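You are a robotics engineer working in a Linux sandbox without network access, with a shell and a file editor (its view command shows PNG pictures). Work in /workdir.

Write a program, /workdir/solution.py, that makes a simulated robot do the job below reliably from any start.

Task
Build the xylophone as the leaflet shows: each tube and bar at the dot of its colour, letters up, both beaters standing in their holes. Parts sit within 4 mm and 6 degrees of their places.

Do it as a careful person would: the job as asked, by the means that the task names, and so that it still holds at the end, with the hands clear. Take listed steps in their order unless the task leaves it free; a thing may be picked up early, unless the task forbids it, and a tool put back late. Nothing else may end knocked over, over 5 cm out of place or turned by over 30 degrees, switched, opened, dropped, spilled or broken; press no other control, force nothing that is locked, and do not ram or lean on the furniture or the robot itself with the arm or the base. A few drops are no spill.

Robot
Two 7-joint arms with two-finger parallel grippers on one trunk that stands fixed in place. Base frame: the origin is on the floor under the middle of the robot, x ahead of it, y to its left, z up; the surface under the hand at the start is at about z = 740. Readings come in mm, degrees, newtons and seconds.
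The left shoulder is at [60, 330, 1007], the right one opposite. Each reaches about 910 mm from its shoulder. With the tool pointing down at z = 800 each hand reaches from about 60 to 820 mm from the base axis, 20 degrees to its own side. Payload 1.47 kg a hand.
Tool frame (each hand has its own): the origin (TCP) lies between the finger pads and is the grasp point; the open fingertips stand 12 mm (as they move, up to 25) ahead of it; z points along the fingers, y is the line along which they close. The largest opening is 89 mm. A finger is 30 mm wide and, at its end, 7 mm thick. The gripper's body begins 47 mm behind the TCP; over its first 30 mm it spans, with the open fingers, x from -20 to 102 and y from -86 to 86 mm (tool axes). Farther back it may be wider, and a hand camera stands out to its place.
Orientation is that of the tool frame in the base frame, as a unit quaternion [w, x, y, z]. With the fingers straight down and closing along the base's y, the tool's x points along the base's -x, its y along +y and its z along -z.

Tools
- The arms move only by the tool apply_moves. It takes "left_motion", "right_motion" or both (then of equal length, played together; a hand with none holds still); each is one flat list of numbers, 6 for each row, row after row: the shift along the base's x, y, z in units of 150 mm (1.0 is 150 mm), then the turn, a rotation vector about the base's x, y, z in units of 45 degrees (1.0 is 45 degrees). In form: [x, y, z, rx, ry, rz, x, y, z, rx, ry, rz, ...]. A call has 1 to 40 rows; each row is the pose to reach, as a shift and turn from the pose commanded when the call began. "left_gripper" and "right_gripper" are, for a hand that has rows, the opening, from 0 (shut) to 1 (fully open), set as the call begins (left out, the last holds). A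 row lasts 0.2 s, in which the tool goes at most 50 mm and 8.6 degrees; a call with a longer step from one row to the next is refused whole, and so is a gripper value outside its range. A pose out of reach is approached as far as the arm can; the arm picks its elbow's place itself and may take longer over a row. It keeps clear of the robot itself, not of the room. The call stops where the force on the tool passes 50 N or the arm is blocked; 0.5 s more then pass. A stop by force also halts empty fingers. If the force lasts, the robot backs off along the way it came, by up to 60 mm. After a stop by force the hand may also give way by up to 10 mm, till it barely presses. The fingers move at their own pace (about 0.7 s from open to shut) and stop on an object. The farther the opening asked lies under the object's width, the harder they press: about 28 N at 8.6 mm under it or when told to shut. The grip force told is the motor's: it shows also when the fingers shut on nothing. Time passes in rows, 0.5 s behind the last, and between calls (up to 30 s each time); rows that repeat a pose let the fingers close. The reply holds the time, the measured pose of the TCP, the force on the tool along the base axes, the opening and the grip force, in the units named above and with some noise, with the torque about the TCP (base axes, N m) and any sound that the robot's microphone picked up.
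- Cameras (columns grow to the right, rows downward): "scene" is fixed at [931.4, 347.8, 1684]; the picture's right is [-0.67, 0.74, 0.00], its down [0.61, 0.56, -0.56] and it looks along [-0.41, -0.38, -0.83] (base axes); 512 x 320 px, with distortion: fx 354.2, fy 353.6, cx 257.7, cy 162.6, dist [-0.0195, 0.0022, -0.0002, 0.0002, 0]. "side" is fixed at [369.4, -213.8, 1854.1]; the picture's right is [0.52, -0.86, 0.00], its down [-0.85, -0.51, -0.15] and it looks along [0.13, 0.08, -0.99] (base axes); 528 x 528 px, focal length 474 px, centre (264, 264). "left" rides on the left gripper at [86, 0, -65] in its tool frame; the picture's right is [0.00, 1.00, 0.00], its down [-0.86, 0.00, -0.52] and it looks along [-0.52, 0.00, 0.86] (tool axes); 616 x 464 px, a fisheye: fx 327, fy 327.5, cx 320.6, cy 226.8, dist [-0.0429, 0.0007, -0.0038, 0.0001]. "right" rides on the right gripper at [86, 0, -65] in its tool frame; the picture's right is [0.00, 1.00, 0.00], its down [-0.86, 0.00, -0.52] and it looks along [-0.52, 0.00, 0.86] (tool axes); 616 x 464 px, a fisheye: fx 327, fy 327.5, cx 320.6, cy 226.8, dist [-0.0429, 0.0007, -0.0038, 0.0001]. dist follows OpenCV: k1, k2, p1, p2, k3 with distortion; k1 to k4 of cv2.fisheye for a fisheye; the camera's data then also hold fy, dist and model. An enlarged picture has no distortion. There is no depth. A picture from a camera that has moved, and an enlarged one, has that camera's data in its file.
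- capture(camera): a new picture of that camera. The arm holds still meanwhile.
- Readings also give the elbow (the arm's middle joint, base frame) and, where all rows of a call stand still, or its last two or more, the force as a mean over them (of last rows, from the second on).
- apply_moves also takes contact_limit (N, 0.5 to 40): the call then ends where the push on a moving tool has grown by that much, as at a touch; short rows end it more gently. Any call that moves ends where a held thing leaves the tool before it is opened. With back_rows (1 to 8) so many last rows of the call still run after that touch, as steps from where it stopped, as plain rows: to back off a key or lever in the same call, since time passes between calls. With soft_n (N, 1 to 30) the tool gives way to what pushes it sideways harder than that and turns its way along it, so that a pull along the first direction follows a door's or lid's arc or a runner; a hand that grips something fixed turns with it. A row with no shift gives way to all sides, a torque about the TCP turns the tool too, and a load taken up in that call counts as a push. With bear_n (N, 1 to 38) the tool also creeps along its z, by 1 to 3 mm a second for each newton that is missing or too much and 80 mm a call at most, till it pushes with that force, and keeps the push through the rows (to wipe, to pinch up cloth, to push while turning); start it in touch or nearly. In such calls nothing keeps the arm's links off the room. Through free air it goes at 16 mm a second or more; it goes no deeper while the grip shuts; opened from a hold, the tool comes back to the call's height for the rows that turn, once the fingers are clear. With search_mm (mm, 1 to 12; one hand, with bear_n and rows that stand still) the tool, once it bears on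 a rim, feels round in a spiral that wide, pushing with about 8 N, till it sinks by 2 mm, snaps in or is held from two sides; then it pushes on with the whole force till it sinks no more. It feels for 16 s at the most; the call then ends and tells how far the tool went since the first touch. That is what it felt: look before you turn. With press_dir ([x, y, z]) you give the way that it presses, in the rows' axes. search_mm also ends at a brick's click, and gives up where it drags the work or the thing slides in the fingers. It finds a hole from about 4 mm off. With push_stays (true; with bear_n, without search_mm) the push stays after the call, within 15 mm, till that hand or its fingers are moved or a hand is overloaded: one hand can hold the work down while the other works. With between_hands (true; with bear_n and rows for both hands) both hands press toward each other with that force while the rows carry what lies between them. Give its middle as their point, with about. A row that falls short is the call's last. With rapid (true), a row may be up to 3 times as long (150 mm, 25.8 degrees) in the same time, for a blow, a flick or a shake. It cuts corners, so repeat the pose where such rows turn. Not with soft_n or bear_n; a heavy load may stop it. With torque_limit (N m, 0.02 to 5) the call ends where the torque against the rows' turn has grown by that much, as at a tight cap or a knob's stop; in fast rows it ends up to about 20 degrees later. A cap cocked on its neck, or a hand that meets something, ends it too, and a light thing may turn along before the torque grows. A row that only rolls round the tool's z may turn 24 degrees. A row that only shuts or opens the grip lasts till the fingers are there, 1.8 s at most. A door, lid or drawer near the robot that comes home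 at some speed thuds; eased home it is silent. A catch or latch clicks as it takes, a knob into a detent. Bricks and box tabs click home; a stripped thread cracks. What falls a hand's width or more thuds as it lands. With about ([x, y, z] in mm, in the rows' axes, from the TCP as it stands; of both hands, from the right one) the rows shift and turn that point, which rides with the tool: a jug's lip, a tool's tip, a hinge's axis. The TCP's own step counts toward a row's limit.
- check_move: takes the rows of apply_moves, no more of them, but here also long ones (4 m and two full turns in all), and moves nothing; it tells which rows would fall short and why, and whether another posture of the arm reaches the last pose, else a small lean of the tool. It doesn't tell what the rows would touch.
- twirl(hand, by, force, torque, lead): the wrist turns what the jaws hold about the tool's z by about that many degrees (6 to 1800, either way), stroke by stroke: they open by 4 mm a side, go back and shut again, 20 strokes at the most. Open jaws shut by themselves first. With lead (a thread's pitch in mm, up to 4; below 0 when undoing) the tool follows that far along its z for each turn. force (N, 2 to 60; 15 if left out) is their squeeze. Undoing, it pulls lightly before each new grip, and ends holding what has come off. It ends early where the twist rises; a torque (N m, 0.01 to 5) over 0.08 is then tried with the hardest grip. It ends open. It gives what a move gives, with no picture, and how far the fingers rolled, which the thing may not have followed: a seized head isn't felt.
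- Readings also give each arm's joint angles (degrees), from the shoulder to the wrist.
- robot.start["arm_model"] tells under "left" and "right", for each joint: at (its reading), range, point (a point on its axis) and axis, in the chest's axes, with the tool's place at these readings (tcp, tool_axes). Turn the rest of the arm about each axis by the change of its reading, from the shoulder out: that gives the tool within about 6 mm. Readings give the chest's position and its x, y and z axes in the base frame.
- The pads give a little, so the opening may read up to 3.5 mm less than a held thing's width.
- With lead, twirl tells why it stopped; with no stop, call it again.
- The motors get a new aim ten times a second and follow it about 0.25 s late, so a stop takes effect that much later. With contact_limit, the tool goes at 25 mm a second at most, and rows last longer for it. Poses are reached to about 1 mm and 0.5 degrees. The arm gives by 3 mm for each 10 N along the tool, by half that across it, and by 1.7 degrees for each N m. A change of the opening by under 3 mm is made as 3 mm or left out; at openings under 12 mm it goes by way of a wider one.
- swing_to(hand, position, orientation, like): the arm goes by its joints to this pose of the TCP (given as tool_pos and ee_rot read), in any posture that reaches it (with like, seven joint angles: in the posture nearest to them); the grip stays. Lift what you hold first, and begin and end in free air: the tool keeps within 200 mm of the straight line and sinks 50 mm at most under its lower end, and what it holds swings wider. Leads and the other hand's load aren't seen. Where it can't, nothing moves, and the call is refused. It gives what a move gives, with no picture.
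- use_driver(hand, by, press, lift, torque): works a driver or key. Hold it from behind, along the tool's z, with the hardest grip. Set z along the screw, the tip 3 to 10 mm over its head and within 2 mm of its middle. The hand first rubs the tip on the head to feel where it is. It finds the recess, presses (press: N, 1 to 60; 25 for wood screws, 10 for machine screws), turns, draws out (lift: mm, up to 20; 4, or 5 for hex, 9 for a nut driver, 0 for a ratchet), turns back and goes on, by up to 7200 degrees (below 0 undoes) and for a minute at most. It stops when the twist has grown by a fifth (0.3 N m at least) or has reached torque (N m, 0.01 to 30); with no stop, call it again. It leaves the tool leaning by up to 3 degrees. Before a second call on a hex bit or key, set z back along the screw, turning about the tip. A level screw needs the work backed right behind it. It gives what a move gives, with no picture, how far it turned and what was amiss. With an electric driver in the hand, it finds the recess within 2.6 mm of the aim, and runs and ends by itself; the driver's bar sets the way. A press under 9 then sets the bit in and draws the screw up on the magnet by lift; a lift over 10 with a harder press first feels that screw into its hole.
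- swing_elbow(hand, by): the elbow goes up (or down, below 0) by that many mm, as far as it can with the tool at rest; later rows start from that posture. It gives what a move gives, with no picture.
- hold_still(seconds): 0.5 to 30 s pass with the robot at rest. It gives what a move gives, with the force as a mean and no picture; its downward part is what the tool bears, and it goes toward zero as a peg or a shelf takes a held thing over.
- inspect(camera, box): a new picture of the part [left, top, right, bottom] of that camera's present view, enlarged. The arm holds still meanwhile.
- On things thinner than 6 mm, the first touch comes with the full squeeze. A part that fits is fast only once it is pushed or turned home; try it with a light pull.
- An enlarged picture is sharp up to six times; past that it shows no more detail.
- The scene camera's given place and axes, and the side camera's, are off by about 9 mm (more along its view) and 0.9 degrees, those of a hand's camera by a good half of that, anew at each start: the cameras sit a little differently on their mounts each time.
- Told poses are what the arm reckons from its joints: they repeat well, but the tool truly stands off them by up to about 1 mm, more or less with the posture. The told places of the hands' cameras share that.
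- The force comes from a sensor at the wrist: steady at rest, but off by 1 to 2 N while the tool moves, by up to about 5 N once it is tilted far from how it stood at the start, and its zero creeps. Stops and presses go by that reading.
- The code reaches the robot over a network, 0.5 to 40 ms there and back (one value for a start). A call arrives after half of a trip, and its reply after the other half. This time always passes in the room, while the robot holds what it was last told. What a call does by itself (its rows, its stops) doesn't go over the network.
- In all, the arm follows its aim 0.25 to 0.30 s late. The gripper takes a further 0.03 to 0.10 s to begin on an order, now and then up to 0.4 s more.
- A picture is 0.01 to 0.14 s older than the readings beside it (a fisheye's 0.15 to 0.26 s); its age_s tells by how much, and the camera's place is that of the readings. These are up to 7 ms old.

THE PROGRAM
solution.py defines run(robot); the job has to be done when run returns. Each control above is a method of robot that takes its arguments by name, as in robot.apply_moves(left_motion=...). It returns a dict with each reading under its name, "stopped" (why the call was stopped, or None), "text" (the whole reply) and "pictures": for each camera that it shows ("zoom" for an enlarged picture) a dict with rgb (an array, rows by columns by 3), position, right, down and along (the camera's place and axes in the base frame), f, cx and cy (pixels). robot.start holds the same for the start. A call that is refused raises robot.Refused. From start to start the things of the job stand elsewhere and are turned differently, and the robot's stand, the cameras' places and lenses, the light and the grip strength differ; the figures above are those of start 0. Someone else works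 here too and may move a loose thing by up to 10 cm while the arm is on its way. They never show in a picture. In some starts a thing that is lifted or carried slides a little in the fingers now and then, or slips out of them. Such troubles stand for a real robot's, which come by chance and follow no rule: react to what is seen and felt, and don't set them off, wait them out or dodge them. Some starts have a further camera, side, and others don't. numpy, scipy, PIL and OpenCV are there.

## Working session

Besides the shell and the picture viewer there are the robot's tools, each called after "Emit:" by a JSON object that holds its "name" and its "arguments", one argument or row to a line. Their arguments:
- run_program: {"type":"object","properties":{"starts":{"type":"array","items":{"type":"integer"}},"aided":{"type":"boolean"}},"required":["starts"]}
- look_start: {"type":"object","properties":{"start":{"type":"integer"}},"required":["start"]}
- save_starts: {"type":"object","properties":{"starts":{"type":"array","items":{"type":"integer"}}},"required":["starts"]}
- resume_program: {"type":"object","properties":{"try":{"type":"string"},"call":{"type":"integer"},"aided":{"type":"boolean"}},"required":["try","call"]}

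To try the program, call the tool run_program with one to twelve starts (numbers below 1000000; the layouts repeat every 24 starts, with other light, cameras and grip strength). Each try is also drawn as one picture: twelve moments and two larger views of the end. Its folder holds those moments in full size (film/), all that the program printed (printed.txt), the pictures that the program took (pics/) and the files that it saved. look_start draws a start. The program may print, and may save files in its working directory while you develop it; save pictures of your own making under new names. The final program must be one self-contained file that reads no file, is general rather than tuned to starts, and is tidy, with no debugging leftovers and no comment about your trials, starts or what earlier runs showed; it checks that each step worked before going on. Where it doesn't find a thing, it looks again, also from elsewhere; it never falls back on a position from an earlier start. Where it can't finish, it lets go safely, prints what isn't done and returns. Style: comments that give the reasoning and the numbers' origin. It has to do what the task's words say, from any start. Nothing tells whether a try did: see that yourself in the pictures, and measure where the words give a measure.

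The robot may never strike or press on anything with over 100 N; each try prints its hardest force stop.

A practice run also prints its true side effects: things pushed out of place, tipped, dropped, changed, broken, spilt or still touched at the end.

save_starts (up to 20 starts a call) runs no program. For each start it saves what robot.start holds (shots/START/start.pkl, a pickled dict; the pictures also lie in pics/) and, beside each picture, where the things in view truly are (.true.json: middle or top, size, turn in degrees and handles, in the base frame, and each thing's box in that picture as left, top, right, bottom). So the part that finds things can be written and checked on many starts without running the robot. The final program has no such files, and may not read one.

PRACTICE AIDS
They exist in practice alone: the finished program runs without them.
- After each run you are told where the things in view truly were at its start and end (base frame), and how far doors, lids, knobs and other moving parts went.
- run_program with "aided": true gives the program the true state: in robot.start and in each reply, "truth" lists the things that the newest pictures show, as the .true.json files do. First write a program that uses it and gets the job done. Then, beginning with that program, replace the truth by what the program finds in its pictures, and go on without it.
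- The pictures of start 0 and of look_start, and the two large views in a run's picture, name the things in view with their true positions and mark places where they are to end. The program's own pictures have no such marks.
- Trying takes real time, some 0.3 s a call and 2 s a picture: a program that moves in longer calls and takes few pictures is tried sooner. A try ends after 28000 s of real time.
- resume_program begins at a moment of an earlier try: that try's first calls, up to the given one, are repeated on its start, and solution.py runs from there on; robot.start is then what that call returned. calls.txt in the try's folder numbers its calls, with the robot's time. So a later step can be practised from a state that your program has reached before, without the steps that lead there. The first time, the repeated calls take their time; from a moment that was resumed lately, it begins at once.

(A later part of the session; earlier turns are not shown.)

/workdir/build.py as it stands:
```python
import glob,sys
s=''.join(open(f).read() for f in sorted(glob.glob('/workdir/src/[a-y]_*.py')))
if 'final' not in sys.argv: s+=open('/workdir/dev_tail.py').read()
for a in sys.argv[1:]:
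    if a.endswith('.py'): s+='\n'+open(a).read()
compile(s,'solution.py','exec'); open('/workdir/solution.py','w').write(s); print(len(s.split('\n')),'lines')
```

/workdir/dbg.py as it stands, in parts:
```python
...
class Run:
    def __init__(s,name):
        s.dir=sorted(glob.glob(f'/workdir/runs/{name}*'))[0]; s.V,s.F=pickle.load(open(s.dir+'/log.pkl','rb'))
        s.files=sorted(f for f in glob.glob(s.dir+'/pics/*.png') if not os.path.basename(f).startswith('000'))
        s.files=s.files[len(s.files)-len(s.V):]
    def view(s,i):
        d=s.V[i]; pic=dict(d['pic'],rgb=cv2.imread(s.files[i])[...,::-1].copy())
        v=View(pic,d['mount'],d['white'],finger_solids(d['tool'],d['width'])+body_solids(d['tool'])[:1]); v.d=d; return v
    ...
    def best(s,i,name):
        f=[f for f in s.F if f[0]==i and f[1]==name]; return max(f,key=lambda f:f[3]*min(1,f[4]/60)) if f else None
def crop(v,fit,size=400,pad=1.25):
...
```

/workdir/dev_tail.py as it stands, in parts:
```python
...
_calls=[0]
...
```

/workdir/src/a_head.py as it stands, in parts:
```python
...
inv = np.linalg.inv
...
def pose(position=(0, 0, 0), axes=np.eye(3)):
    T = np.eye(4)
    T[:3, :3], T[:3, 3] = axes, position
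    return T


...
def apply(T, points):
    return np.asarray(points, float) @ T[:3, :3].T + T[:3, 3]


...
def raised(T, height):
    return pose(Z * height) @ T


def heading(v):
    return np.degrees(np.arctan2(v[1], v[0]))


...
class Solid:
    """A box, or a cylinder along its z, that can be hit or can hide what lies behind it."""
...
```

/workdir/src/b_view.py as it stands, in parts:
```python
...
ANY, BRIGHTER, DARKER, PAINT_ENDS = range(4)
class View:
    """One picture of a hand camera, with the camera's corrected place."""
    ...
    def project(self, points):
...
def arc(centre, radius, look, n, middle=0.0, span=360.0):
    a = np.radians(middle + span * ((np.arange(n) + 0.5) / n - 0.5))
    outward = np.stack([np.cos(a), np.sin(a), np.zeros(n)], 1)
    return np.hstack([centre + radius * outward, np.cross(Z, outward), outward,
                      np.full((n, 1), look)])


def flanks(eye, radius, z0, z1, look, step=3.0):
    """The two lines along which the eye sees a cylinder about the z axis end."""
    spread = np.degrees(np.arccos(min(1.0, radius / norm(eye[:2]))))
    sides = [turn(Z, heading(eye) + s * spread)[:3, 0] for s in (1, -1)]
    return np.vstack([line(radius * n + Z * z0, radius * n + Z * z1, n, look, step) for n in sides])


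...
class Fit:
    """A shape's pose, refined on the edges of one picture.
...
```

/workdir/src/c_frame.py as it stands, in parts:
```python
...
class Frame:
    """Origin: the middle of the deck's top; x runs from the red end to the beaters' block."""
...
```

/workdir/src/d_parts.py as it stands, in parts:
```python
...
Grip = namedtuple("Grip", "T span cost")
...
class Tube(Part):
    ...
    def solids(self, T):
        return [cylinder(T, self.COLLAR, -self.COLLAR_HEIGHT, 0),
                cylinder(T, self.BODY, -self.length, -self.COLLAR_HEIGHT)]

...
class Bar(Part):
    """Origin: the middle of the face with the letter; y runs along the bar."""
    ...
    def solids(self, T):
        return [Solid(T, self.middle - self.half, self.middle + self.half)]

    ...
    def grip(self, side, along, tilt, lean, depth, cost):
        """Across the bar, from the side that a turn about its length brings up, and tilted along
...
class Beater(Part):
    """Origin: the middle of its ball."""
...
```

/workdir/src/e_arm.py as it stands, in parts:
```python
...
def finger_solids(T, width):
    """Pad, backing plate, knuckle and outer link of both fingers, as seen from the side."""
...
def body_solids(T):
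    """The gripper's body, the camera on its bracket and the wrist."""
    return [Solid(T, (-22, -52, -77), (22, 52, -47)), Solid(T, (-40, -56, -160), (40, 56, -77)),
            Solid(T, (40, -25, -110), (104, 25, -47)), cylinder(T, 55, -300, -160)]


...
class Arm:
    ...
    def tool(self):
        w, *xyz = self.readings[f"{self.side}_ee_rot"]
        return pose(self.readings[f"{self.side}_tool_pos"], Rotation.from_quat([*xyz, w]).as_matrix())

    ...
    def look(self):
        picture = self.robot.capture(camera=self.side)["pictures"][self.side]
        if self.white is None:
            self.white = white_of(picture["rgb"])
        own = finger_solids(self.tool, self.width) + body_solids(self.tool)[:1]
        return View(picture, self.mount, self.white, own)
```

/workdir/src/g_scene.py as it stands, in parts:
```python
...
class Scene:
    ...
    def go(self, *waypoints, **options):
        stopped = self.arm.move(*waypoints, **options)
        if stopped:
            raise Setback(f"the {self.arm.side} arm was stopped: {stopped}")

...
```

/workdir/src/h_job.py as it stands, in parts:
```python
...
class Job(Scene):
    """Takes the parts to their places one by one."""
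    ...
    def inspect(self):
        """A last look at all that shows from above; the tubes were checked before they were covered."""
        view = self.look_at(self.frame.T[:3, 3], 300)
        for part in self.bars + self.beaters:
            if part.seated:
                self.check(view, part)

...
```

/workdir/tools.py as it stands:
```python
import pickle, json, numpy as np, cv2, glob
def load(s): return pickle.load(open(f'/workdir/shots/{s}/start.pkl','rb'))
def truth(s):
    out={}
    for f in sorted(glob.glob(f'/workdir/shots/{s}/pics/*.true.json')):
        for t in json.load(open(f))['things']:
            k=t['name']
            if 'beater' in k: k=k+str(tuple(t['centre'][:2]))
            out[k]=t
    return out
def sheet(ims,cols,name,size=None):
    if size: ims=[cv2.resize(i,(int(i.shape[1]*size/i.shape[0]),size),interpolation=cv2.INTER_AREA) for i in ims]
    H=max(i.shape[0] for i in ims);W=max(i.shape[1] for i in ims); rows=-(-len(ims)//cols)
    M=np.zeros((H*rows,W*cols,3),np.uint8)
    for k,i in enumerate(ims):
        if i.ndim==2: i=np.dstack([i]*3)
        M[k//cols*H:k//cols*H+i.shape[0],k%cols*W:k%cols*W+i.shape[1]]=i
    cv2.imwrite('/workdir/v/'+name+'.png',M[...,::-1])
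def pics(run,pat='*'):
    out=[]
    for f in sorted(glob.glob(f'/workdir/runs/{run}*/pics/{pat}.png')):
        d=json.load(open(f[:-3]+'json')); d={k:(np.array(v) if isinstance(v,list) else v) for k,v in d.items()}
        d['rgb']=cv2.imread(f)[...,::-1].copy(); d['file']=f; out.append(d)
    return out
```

```bash
cd /workdir && cat lib.py | head -60; python3 dbg.py 012_start1 72:beater_1 76:beater_1 77:beater_1 78:beater_1 94:beater_1 100:beater_2 110:beater_2 111:beater_2
```

```text
import glob as _g
for _f in sorted(_g.glob('/workdir/src/[a-y]_*.py')): exec(compile(open(_f).read(),_f,'exec'))
from tools import *
import time
def toolpose(st,h):
    q=st[h+'_ee_rot']; return pose(st[h+'_tool_pos'],Rotation.from_quat([*q[1:],q[0]]).as_matrix())
def mkview(l,mount,white):
    T=toolpose(l['st'],l['cam']); return View(l['pic'],mount,white,finger_solids(T,l['st'][l['cam']+'_width'])+body_solids(T)[:1])
def draw(view,items,scale=1,crop=None):
    im=cv2.resize((np.clip(view.rgb,0,1)*255).astype(np.uint8),None,fx=scale,fy=scale,interpolation=cv2.INTER_CUBIC)
    for P,c in items:
        for u in view.project(P): cv2.circle(im,tuple(np.round(((u+.5)*scale-.5)*8).astype(int)),6,c,-1,cv2.LINE_AA,3)
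    return im
def fitpts(f):
    if not f.count: return []
    P=apply(f.T,f.points); ok=(abs(f.misfit(f.T))<1.2)&(f.clear>.3)
    return [(P[ok],(0,255,255)),(P[~ok],(255,0,255))]
```

View /workdir/v/a.png

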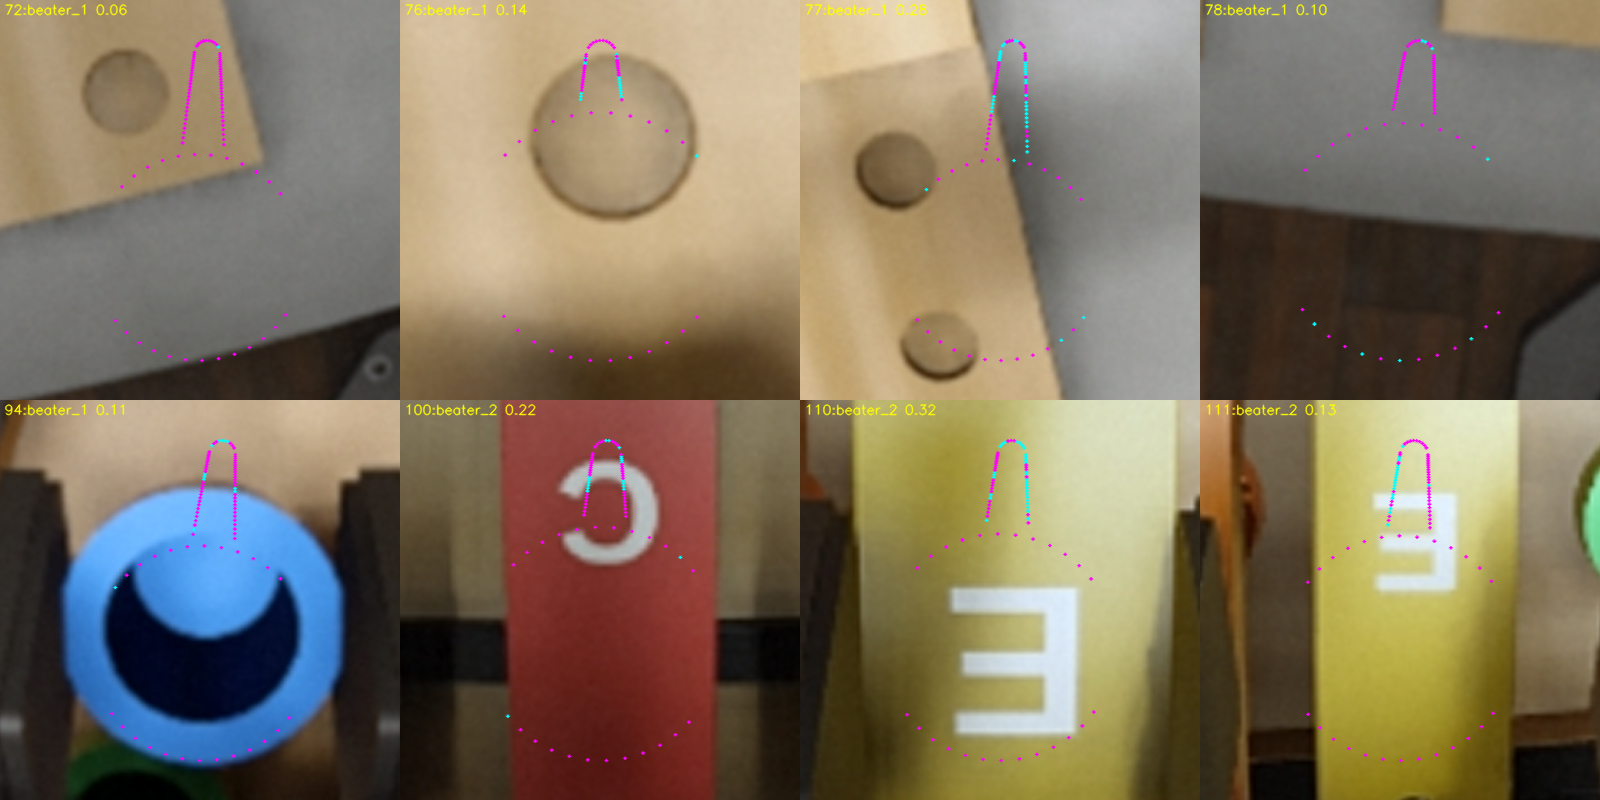

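```bash
cd /workdir && ls runs/012_start1/pics/*.png | wc -l; ls runs/012_start1/pics/*.png | sed -n '1,8p;70,75p' ; ls runs/012_start1/pics/*.png | tail -5; grep -c VIEW runs/012_start1/log.txt; grep "VIEW 7[0-9]$" runs/012_start1/log.txt
```

```text
225
runs/012_start1/pics/000_left.png
runs/012_start1/pics/000_right.png
runs/012_start1/pics/000_scene.png
runs/012_start1/pics/000_side.png
runs/012_start1/pics/006_right.png
runs/012_start1/pics/010_right.png
runs/012_start1/pics/015_right.png
runs/012_start1/pics/020_right.png
runs/012_start1/pics/1171_right.png
runs/012_start1/pics/1175_right.png
runs/012_start1/pics/1179_right.png
runs/012_start1/pics/117_left.png
runs/012_start1/pics/1183_right.png
runs/012_start1/pics/1187_right.png
runs/012_start1/pics/977_right.png
runs/012_start1/pics/981_right.png
runs/012_start1/pics/986_right.png
runs/012_start1/pics/992_left.png
runs/012_start1/pics/996_left.png
221
  #350 VIEW 70
  #356 VIEW 71
  #358 VIEW 72
  #366 VIEW 73
  #368 VIEW 74
  #374 VIEW 75
  #376 VIEW 76
  #378 VIEW 77
  #404 VIEW 78
  #430 VIEW 79
```

```bash
cd /workdir && python3 - <<'E'
s=open('dbg.py').read()
s=s.replace("s.files=sorted(f for f in glob.glob(s.dir+'/pics/*.png') if not os.path.basename(f).startswith('000'))","s.files=sorted((f for f in glob.glob(s.dir+'/pics/*.png') if not os.path.basename(f).startswith('000')),key=lambda f:int(os.path.basename(f).split('_')[0]))")
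s=s.replace("f[3]*min(1,f[4]/60)) if f","f[3]*min(1,f[4]/60)) if f")
open('dbg.py','w').write(s)
E
python3 dbg.py 012_start1 72:beater_1 76:beater_1 77:beater_1 78:beater_1 94:beater_1 100:beater_2 110:beater_2 111:beater_2
```

```text
(no output)
```

View /workdir/v/a.png

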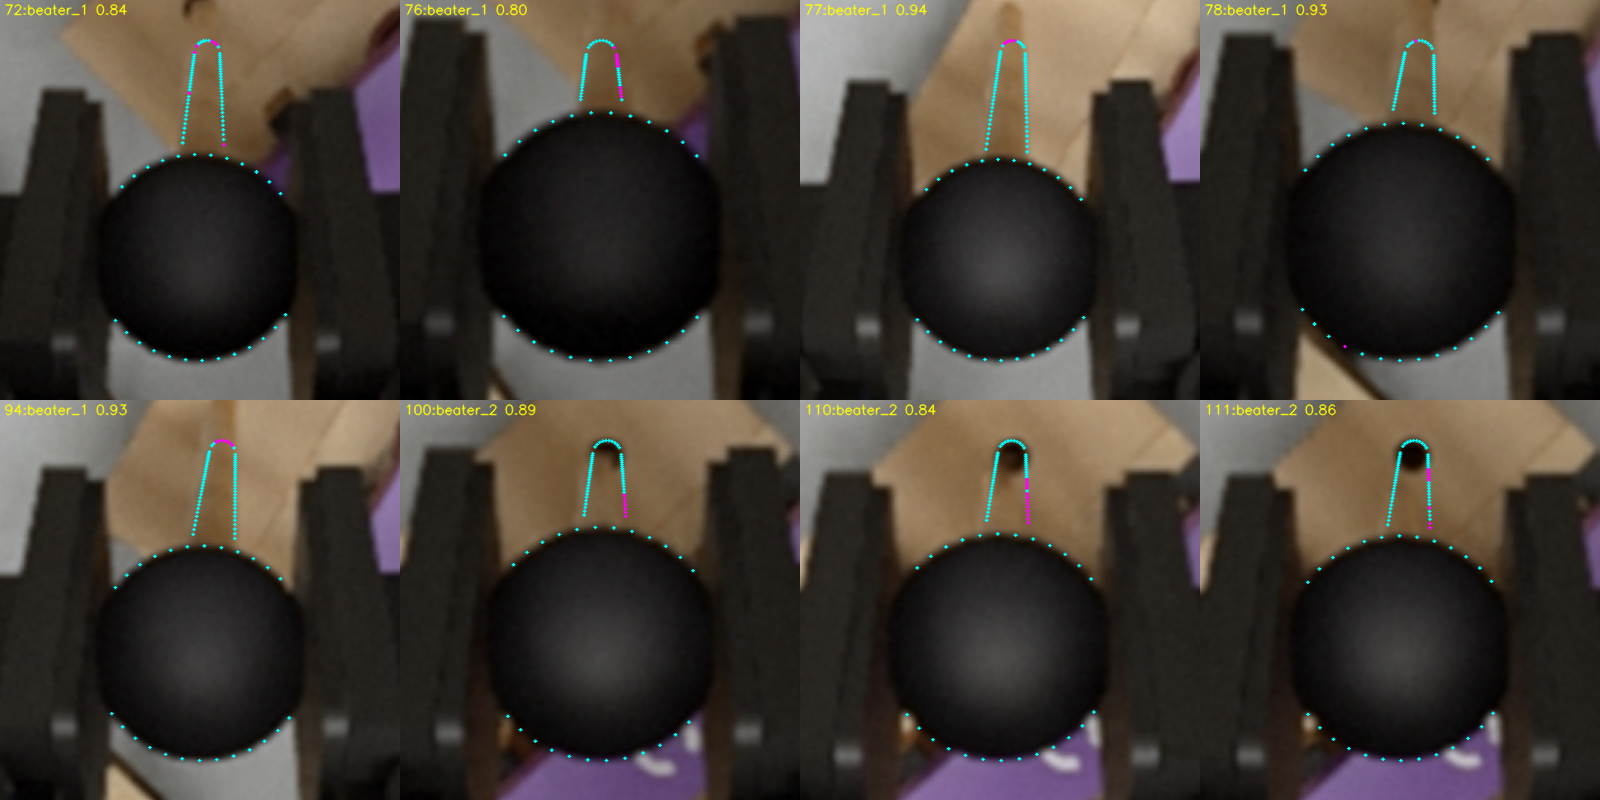

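```bash
cd /workdir && grep -h "feel" runs/01[12]*/log.txt | awk '{print $2,$4}' | sort | uniq -c; sed -n '372,380p' runs/012_start1/calls.txt | cut -c1-150; ls runs/012_start1/pics | grep "^3[5-9]._.*png"; ls shots; python3 - <<'E'
import pickle
d=pickle.load(open('/workdir/shots/1/start.pkl','rb')); print(d.keys()); print(d['arm_model']['left']['point'][0], d['chest position'], d['chest axes'])
E
```

```text
     10 False 8
     35 True 1
372 616.4 s apply_moves
373 618.2 s apply_moves
374 618.2 s capture
375 620.0 s apply_moves
376 620.0 s capture
377 626.0 s apply_moves
378 626.0 s capture
379 631.1 s apply_moves
380 632.1 s apply_moves
358_right.png
361_right.png
365_right.png
373_right.png
375_right.png
383_right.png
390_left.png
394_left.png
0
1
10
11
12
13
14
15
16
17
18
19
2
20
21
22
23
3
4
5
6
7
8
9
dict_keys(['stopped', 'text', 'time_s', 'left_tool_pos', 'left_ee_rot', 'left_wrist_force', 'left_ft_torque', 'left_width', 'left_grip_force', 'left_joint angles', 'left_elbow', 'right_tool_pos', 'right_ee_rot', 'right_wrist_force', 'right_ft_torque', 'right_width', 'right_grip_force', 'right_joint angles', 'right_elbow', 'chest position', 'chest axes', 'pictures', 'arm_model'])
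[60.0, 330.0, 0.0] [0.2, 0.2, 1007.1] [[1.0, 0.0, 0.0], [0.0, 1.0, 0.0], [0.0, 0.0, 1.0]]
```

```bash
cd /workdir && cat > mkres.py <<'E'
# mkres.py run view -> res.py with restore(robot); prints the call to resume at
import sys,pickle,glob,numpy as np
d=sorted(glob.glob(f'/workdir/runs/{sys.argv[1]}*'))[0]; V,F=pickle.load(open(d+'/log.pkl','rb')); i=int(sys.argv[2]); v=V[i]
st=int(d.split('start')[-1].split('_')[0]); S=pickle.load(open(f'/workdir/shots/{st%24}/start.pkl','rb'))
L=lambda a: None if a is None else np.round(a,5).tolist()
cams={s:[(L(x['mount']),L(x['white'])) for x in V if x['side']==s][-1] for s in ('left','right') if any(x['side']==s for x in V)}
extra={k:S[k] for k in ('chest position','chest axes','arm_model')}
open('/workdir/res.py','w').write(f'''
def restore(robot):
    robot.start={{**{extra!r},**robot.start}}
    job=Job(robot)
    for s,(m,w) in {cams!r}.items(): getattr(job,s).mount,getattr(job,s).white=np.array(m),np.array(w)
    job.frame.T=np.array({L(v['frame'])})
    for p,(T,s) in zip(job.parts,{[(L(T),s) for T,s in v['parts']]!r}): p.T,p.seated=(None if T is None else np.array(T)),s
    g={v['grip'] and (L(v['grip'][0]),float(v['grip'][1]),0)!r}
    job.grip=g and Grip(np.array(g[0]),*g[1:]); job.arm=job.{v['side']}; job.even[:]=30
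    _calls[0]={v['call']}
    return job
''')
print('resume at',v['call'])
E
python3 mkres.py 012_start1 76
cat > e2.py <<'E'
def DEV(robot):
    job=restore(robot); arm=job.arm; part=job.beaters[0]; out=[]
    def shot(tag):
        v=arm.look(); T=arm.tool@job.grip.T; u=v.project(apply(T,part.leads))[0]
        box=[int(u[0]-50),int(u[1]-38),int(u[0]+50),int(u[1]+38)]
        r=robot.inspect(camera='left',box=box); print(tag,r['text'][:300] if not out else '',r['pictures'].keys(),r['pictures']['zoom']['rgb'].shape)
        out.append(dict(tag=tag,zoom=r['pictures']['zoom'],full=dict(robot.pic,rgb=(v.rgb*arm.white*255).round().astype(np.uint8)),tool=arm.tool,width=arm.width,truth=robot.truth,grip=job.grip.T,frame=job.frame.T,mount=arm.mount,white=arm.white))
    shot('here'); T0=arm.tool; F=job.frame.T
    job.go(raised(T0,6)); shot('h16')
    job.go(raised(T0,-6)); shot('h4')
    job.go(raised(T0,45)); shot('h55')
    job.go(pose(F[:3,:3]@[-55,-14,45])@T0); shot('bar')
    job.go(pose(F[:3,:3]@[60,0,45])@T0); shot('table')
    pickle.dump(out,open('out.pkl','wb'))
E
python3 build.py res.py e2.py
```

```text
resume at 376
1799 lines
```

Emit:
{"name": "resume_program", "arguments": {
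  "try": "012_start1",
  "call": 376,
  "aided": true
}}

```text
start 1: the program ran to its end; ended at 627 s after 17 calls; force stops 0; side effects: beater is still touched; picture: runs/013_start1/film.png
truly, at the start (base frame, mm): xylophone frame middle [607.0, 10.0, 810.0], turned 17.0 degrees; red resonator middle [635.0, 325.0, 788.0], turned -90.0 degrees; red bar middle [581.0, -330.0, 760.0], turned -180.0 degrees; orange resonator middle [495.0, 245.0, 783.0], turned -90.0 degrees; orange bar middle [786.0, -350.0, 758.0], turned 21.0 degrees; yellow resonator middle [614.0, 178.0, 774.0], turned -179.0 degrees; yellow bar middle [465.0, -330.0, 760.0], turned -180.0 degrees; green resonator middle [446.0, 193.0, 769.0], turned 45.0 degrees; green bar middle [639.0, -330.0, 760.0], turned -180.0 degrees; blue resonator middle [445.0, 379.0, 766.0], turned 26.0 degrees; blue bar middle [523.0, -330.0, 760.0], turned -180.0 degrees; purple resonator middle [560.0, 184.0, 761.0], turned -13.0 degrees; purple bar middle [697.0, -330.0, 760.0], turned -180.0 degrees; xylophone beater middle [705.0, 325.0, 837.0], turned -90.0 degrees; xylophone beater middle [705.0, 245.0, 837.0], turned -90.0 degrees; recorder middle joint middle [467.0, 555.0, 760.0], turned -90.0 degrees
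truly, at the end (base frame, mm): xylophone frame middle [607.0, 10.0, 810.0], turned 17.0 degrees; red resonator middle [475.0, -31.0, 809.0], turned -127.0 degrees; red bar middle [475.0, -30.0, 865.0], turned -163.0 degrees; orange resonator middle [520.0, -17.0, 814.0], turned -118.0 degrees; orange bar middle [520.0, -17.0, 865.0], turned -164.0 degrees; yellow resonator middle [564.0, -4.0, 818.0], turned 167.0 degrees; yellow bar middle [563.0, -4.0, 865.0], turned -163.0 degrees; green resonator middle [607.0, 9.0, 823.0], turned 32.0 degrees; green bar middle [607.0, 10.0, 865.0], turned -163.0 degrees; blue resonator middle [651.0, 24.0, 826.0], turned -14.0 degrees; blue bar middle [651.0, 23.0, 865.0], turned -163.0 degrees; purple resonator middle [695.0, 36.0, 830.0], turned -146.0 degrees; purple bar middle [695.0, 37.0, 865.0], turned -163.0 degrees; xylophone beater middle [705.0, 325.0, 837.0], turned -90.0 degrees; xylophone beater middle [788.0, 100.0, 985.0], turned -74.0 degrees; xylophone leaflet middle [963.0, -14.0, 873.0], turned -85.0 degrees
here 6.06 times; it has an f, cx and cy of its own dict_keys(['zoom']) (616, 616, 3)
h16  dict_keys(['zoom']) (616, 616, 3)
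h4  dict_keys(['zoom']) (616, 616, 3)
h55  dict_keys(['zoom']) (616, 616, 3)
bar  dict_keys(['zoom']) (616, 616, 3)
table  dict_keys(['zoom']) (616, 616, 3)
```

```bash
cd /workdir && cat > t9.py <<'E'
from lib import *
out=pickle.load(open('runs/013_start1/out.pkl','rb'))
print({k:v for k,v in out[0]['zoom'].items() if k!='rgb'}); print({k:v for k,v in out[0]['full'].items() if k!='rgb'})
sheet([cv2.resize(o['zoom']['rgb'],(500,500)) for o in out],3,'a')
E
python3 t9.py
```

```text
{'position': array([ 782.2,   62. , 1123.2]), 'right': array([-0.4668, -0.8843, -0.0122]), 'down': array([-0.8775,  0.4614,  0.1304]), 'along': array([-0.1097,  0.0715, -0.9914]), 'f': 1981.0, 'cx': 311.4, 'cy': 250.7, 'age_s': 0.245}
{'position': array([ 782.2,   62. , 1123.2]), 'right': array([-0.4668, -0.8843, -0.0122]), 'down': array([-0.8775,  0.4614,  0.1303]), 'along': array([-0.1097,  0.0715, -0.9914]), 'f': 327.0, 'cx': 320.6, 'cy': 226.8, 'fy': 327.5, 'dist': array([-0.0429,  0.0007, -0.0038,  0.0001]), 'model': 'fisheye', 'age_s': 0.238}
```

View /workdir/v/a.png

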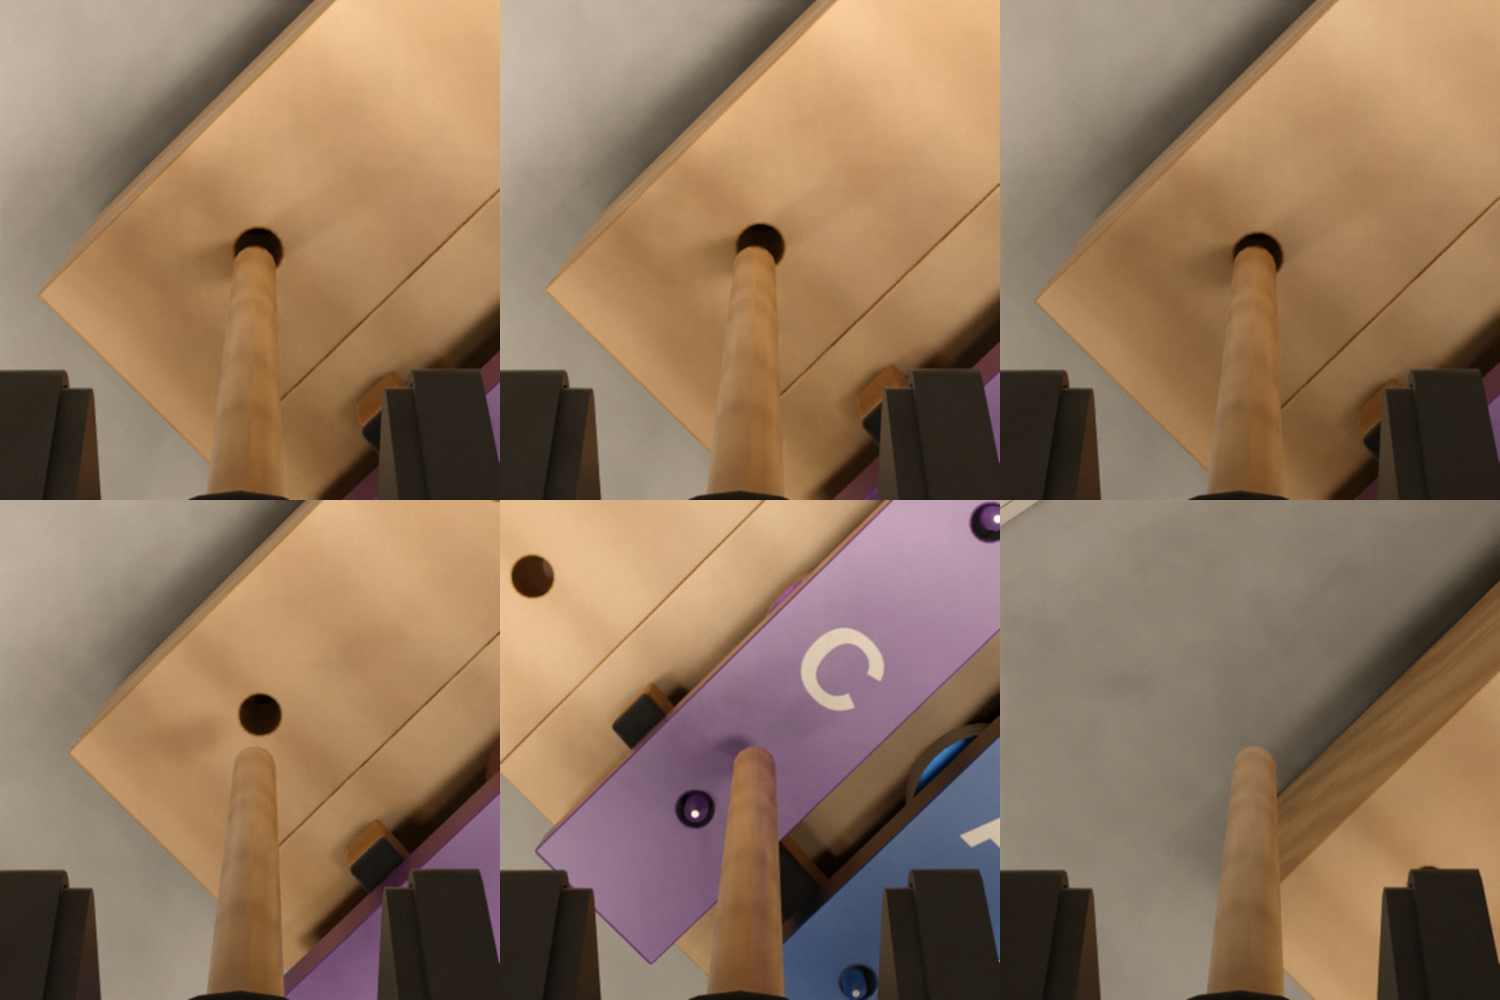

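```bash
cd /workdir && cat > t9.py <<'E'
from dbg import *
r=Run('012_start1'); ims=[]
for i in (131,132,133,134):
    v=r.view(i); b=r.best(i,'beater 2'); u=v.project(apply(b[2],[[0,0,-168]]))[0]; k=10
    M=np.array([[k,0,200-k*u[0]],[0,k,200-k*u[1]]]); ims.append(cv2.warpAffine((np.clip(v.rgb,0,1)*255).astype(np.uint8),M,(400,400),flags=cv2.INTER_CUBIC))
out=pickle.load(open('runs/013_start1/out.pkl','rb'))
for i in (0,2,3,4):
    ims.append(cv2.resize(out[i]['zoom']['rgb'][260:360,265:365],(400,400),interpolation=cv2.INTER_CUBIC))
sheet(ims,4,'a')
E
python3 t9.py
```

```text
(no output)
```

View /workdir/v/a.png

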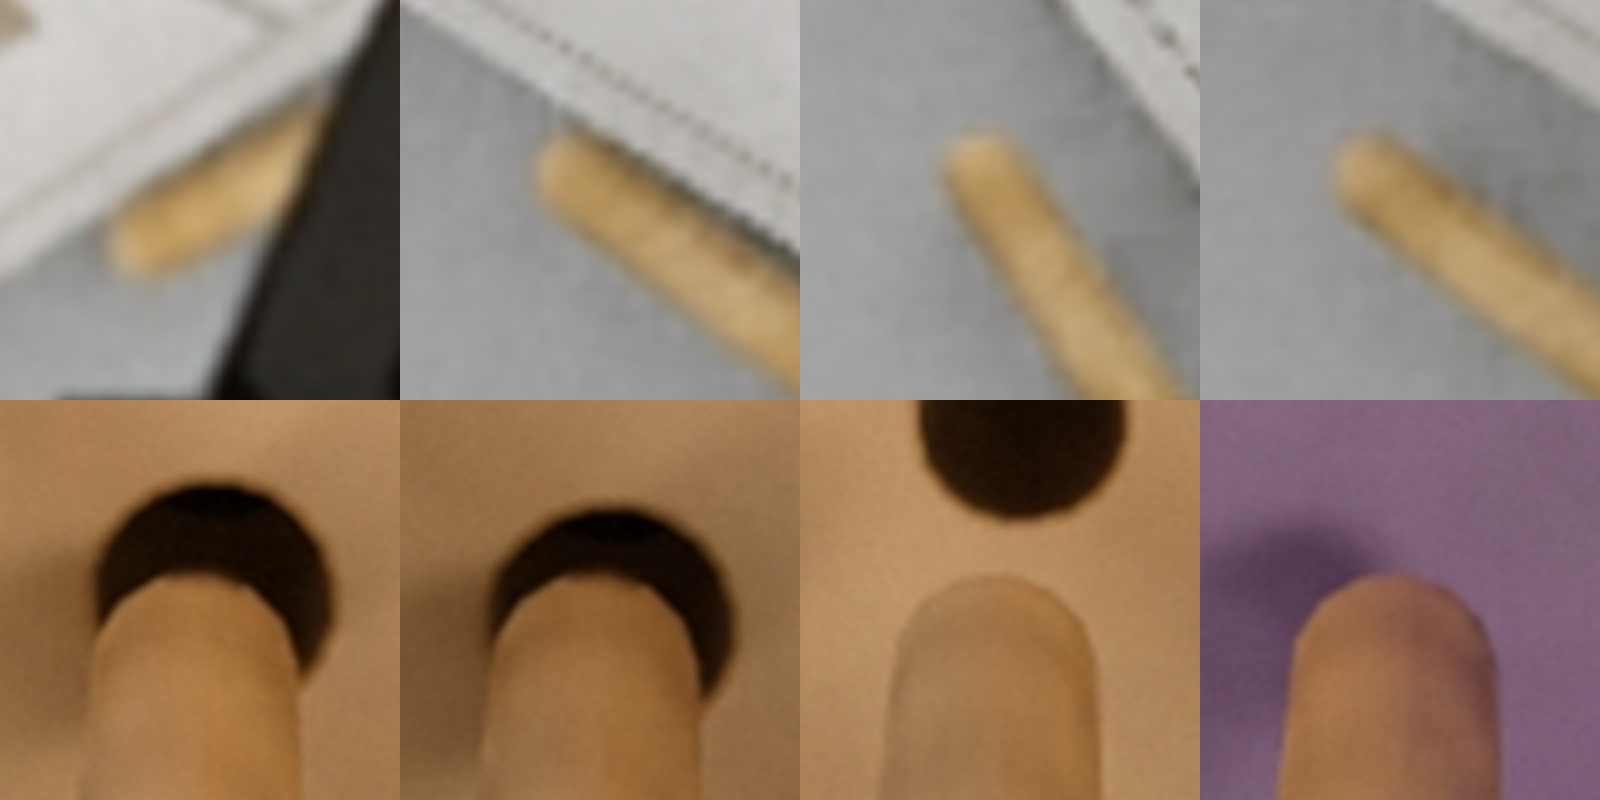

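```bash
cd /workdir && cat > t9.py <<'E'
from dbg import *
out=pickle.load(open('runs/013_start1/out.pkl','rb'))
class Sock:
    paint=None
    def edges(s,eye): return arc(0*Z,4.2,BRIGHTER,40)
class Tip(Beater):
    def edges(s,eye):
        shaft=np.vstack([flanks(eye,3.5,-173,-140,ANY,3),arc(-Z*173,3.5,ANY,30,heading(eye),160)]); shaft[-30:,8]=-1; return shaft
fr=Frame()
for o in out:
    own=finger_solids(o['tool'],o['width'])+body_solids(o['tool'])[:1]
    v=View(o['full'],o['mount'],o['white'],own); T=o['tool']@o['grip']; b=Beater(0)
    z6=View(o['zoom'],o['mount'],o['white'],own)
    p=dict(o['zoom']); p['rgb']=cv2.resize(p['rgb'],None,fx=.5,fy=.5,interpolation=cv2.INTER_AREA); p['f']/=2; p['cx']=(p['cx']+.5)/2-.5; p['cy']=(p['cy']+.5)/2-.5
    z3=View(p,o['mount'],o['white'],own)
    scr=b.solids(T)+[s for i in range(6) for s in Bar(i).solids(o['frame']@Bar(i).place)]
    s=o['tag']+': '
    for w in (v,z3,z6):
        f=Fit(w,fr,o['frame'],[2,2,.5,.1,.1,1],3,scr); s+=f" F {np.round(apply(inv(o['frame'])@f.T,fr.SOCKETS[0])-fr.SOCKETS[0],2)} {f.support:.2f}/{f.count}"
    for w in (z3,z6):
        f=Fit(w,Sock(),o['frame']@pose(fr.SOCKETS[0]),[2,2,.01,.01,.01,.01],2,[Solid(T,(-2,-2,-173),(2,2,0),True)]); s+=f" S {np.round(apply(inv(o['frame']),f.T[:3,3])[:2]-fr.SOCKETS[0,:2],2)} {f.support:.2f}/{f.count}"
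    print(s); s='     '
    for w in (z3,z6):
        f=Fit(w,Tip(0),T,[.01,.01,.01,3,3,3],3); s+=f" tip {np.round(apply(inv(o['tool'])@f.T,b.leads[0])-apply(o['grip'],b.leads[0]),2)} {f.support:.2f}"
    print(s)
E
python3 t9.py
```

```text
here:  F [-0.14  0.41  0.02] 0.77/81 F [-1.18  0.48  0.01] 1.00/21 F [-1.13  0.46  0.01] 1.00/21 S [-1.06  0.11] 1.00/15 S [-1.11  0.21] 0.87/15
      tip [0.68 0.71 0.29] 0.77 tip [0.6  0.7  0.25] 0.73
h16:  F [-0.38  0.2  -0.04] 0.83/81 F [-1.3   0.34  0.02] 1.00/22 F [-1.26  0.32  0.01] 0.95/22 S [-1.06 -0.09] 1.00/20 S [-1.18 -0.01] 0.80/20
      tip [1.53 1.24 0.64] 0.64 tip [1.47 1.18 0.61] 0.50
h4:  F [-0.47  0.44 -0.03] 0.83/78 F [-1.24  0.55  0.01] 1.00/19 F [-1.18  0.53  0.01] 1.00/19 S [-1.19  0.13] 1.00/12 S [-1.17  0.19] 0.92/12
      tip [-0.11  0.58 -0.05] 0.71 tip [-0.2   0.55 -0.09] 0.66
h55:  F [ 0.56  0.04 -0.08] 0.83/102 F [-1.03 -0.1  -0.05] 0.86/35 F [-1.   -0.12 -0.11] 0.89/35 S [-0.47  0.08] 0.69/35 S [-0.55  0.07] 0.51/35
      tip [-0.19  0.78 -0.09] 0.53 tip [-0.25  0.77 -0.12] 0.46
bar:  F [-0.53 -0.66  0.01] 0.94/108 F [-1.05 -0.69  0.04] 0.74/23 F [-1.17 -0.84  0.01] 0.57/23 S [-1.03 -0.49] 0.62/40 S [-1.19 -0.33] 0.47/40
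      tip [-2.41  0.36 -1.07] 0.85 tip [-2.42  0.32 -1.07] 0.73
table:  F [-0.2   0.45  0.02] 0.91/68 F [-1.53 -0.2   0.02] 1.00/12 F [-1.53 -0.13  0.02] 1.00/12 S [ 0. -0.] 0.00/0 S [ 0. -0.] 0.00/0
      tip [-2.72  0.35 -1.21] 0.82 tip [-2.71  0.35 -1.2 ] 0.77
```

```bash
cd /workdir && python3 dbg.py 012_start1 113: 115: 117: 135: 128: 116: && cp v/a.png v/b.png && python3 dbg.py 012_start1 113:beater_2 114:beater_2 115:beater_2 117:beater_2 135:beater_2 137:beater_2 128:beater_2 143:beater_2; python3 -c "
import cv2; a=cv2.imread('/workdir/v/b.png'); print(a.shape); cv2.imwrite('/workdir/v/b.png',cv2.resize(a,None,fx=.8,fy=.8,interpolation=cv2.INTER_AREA))"
```

```text
(928, 1848, 3)
```

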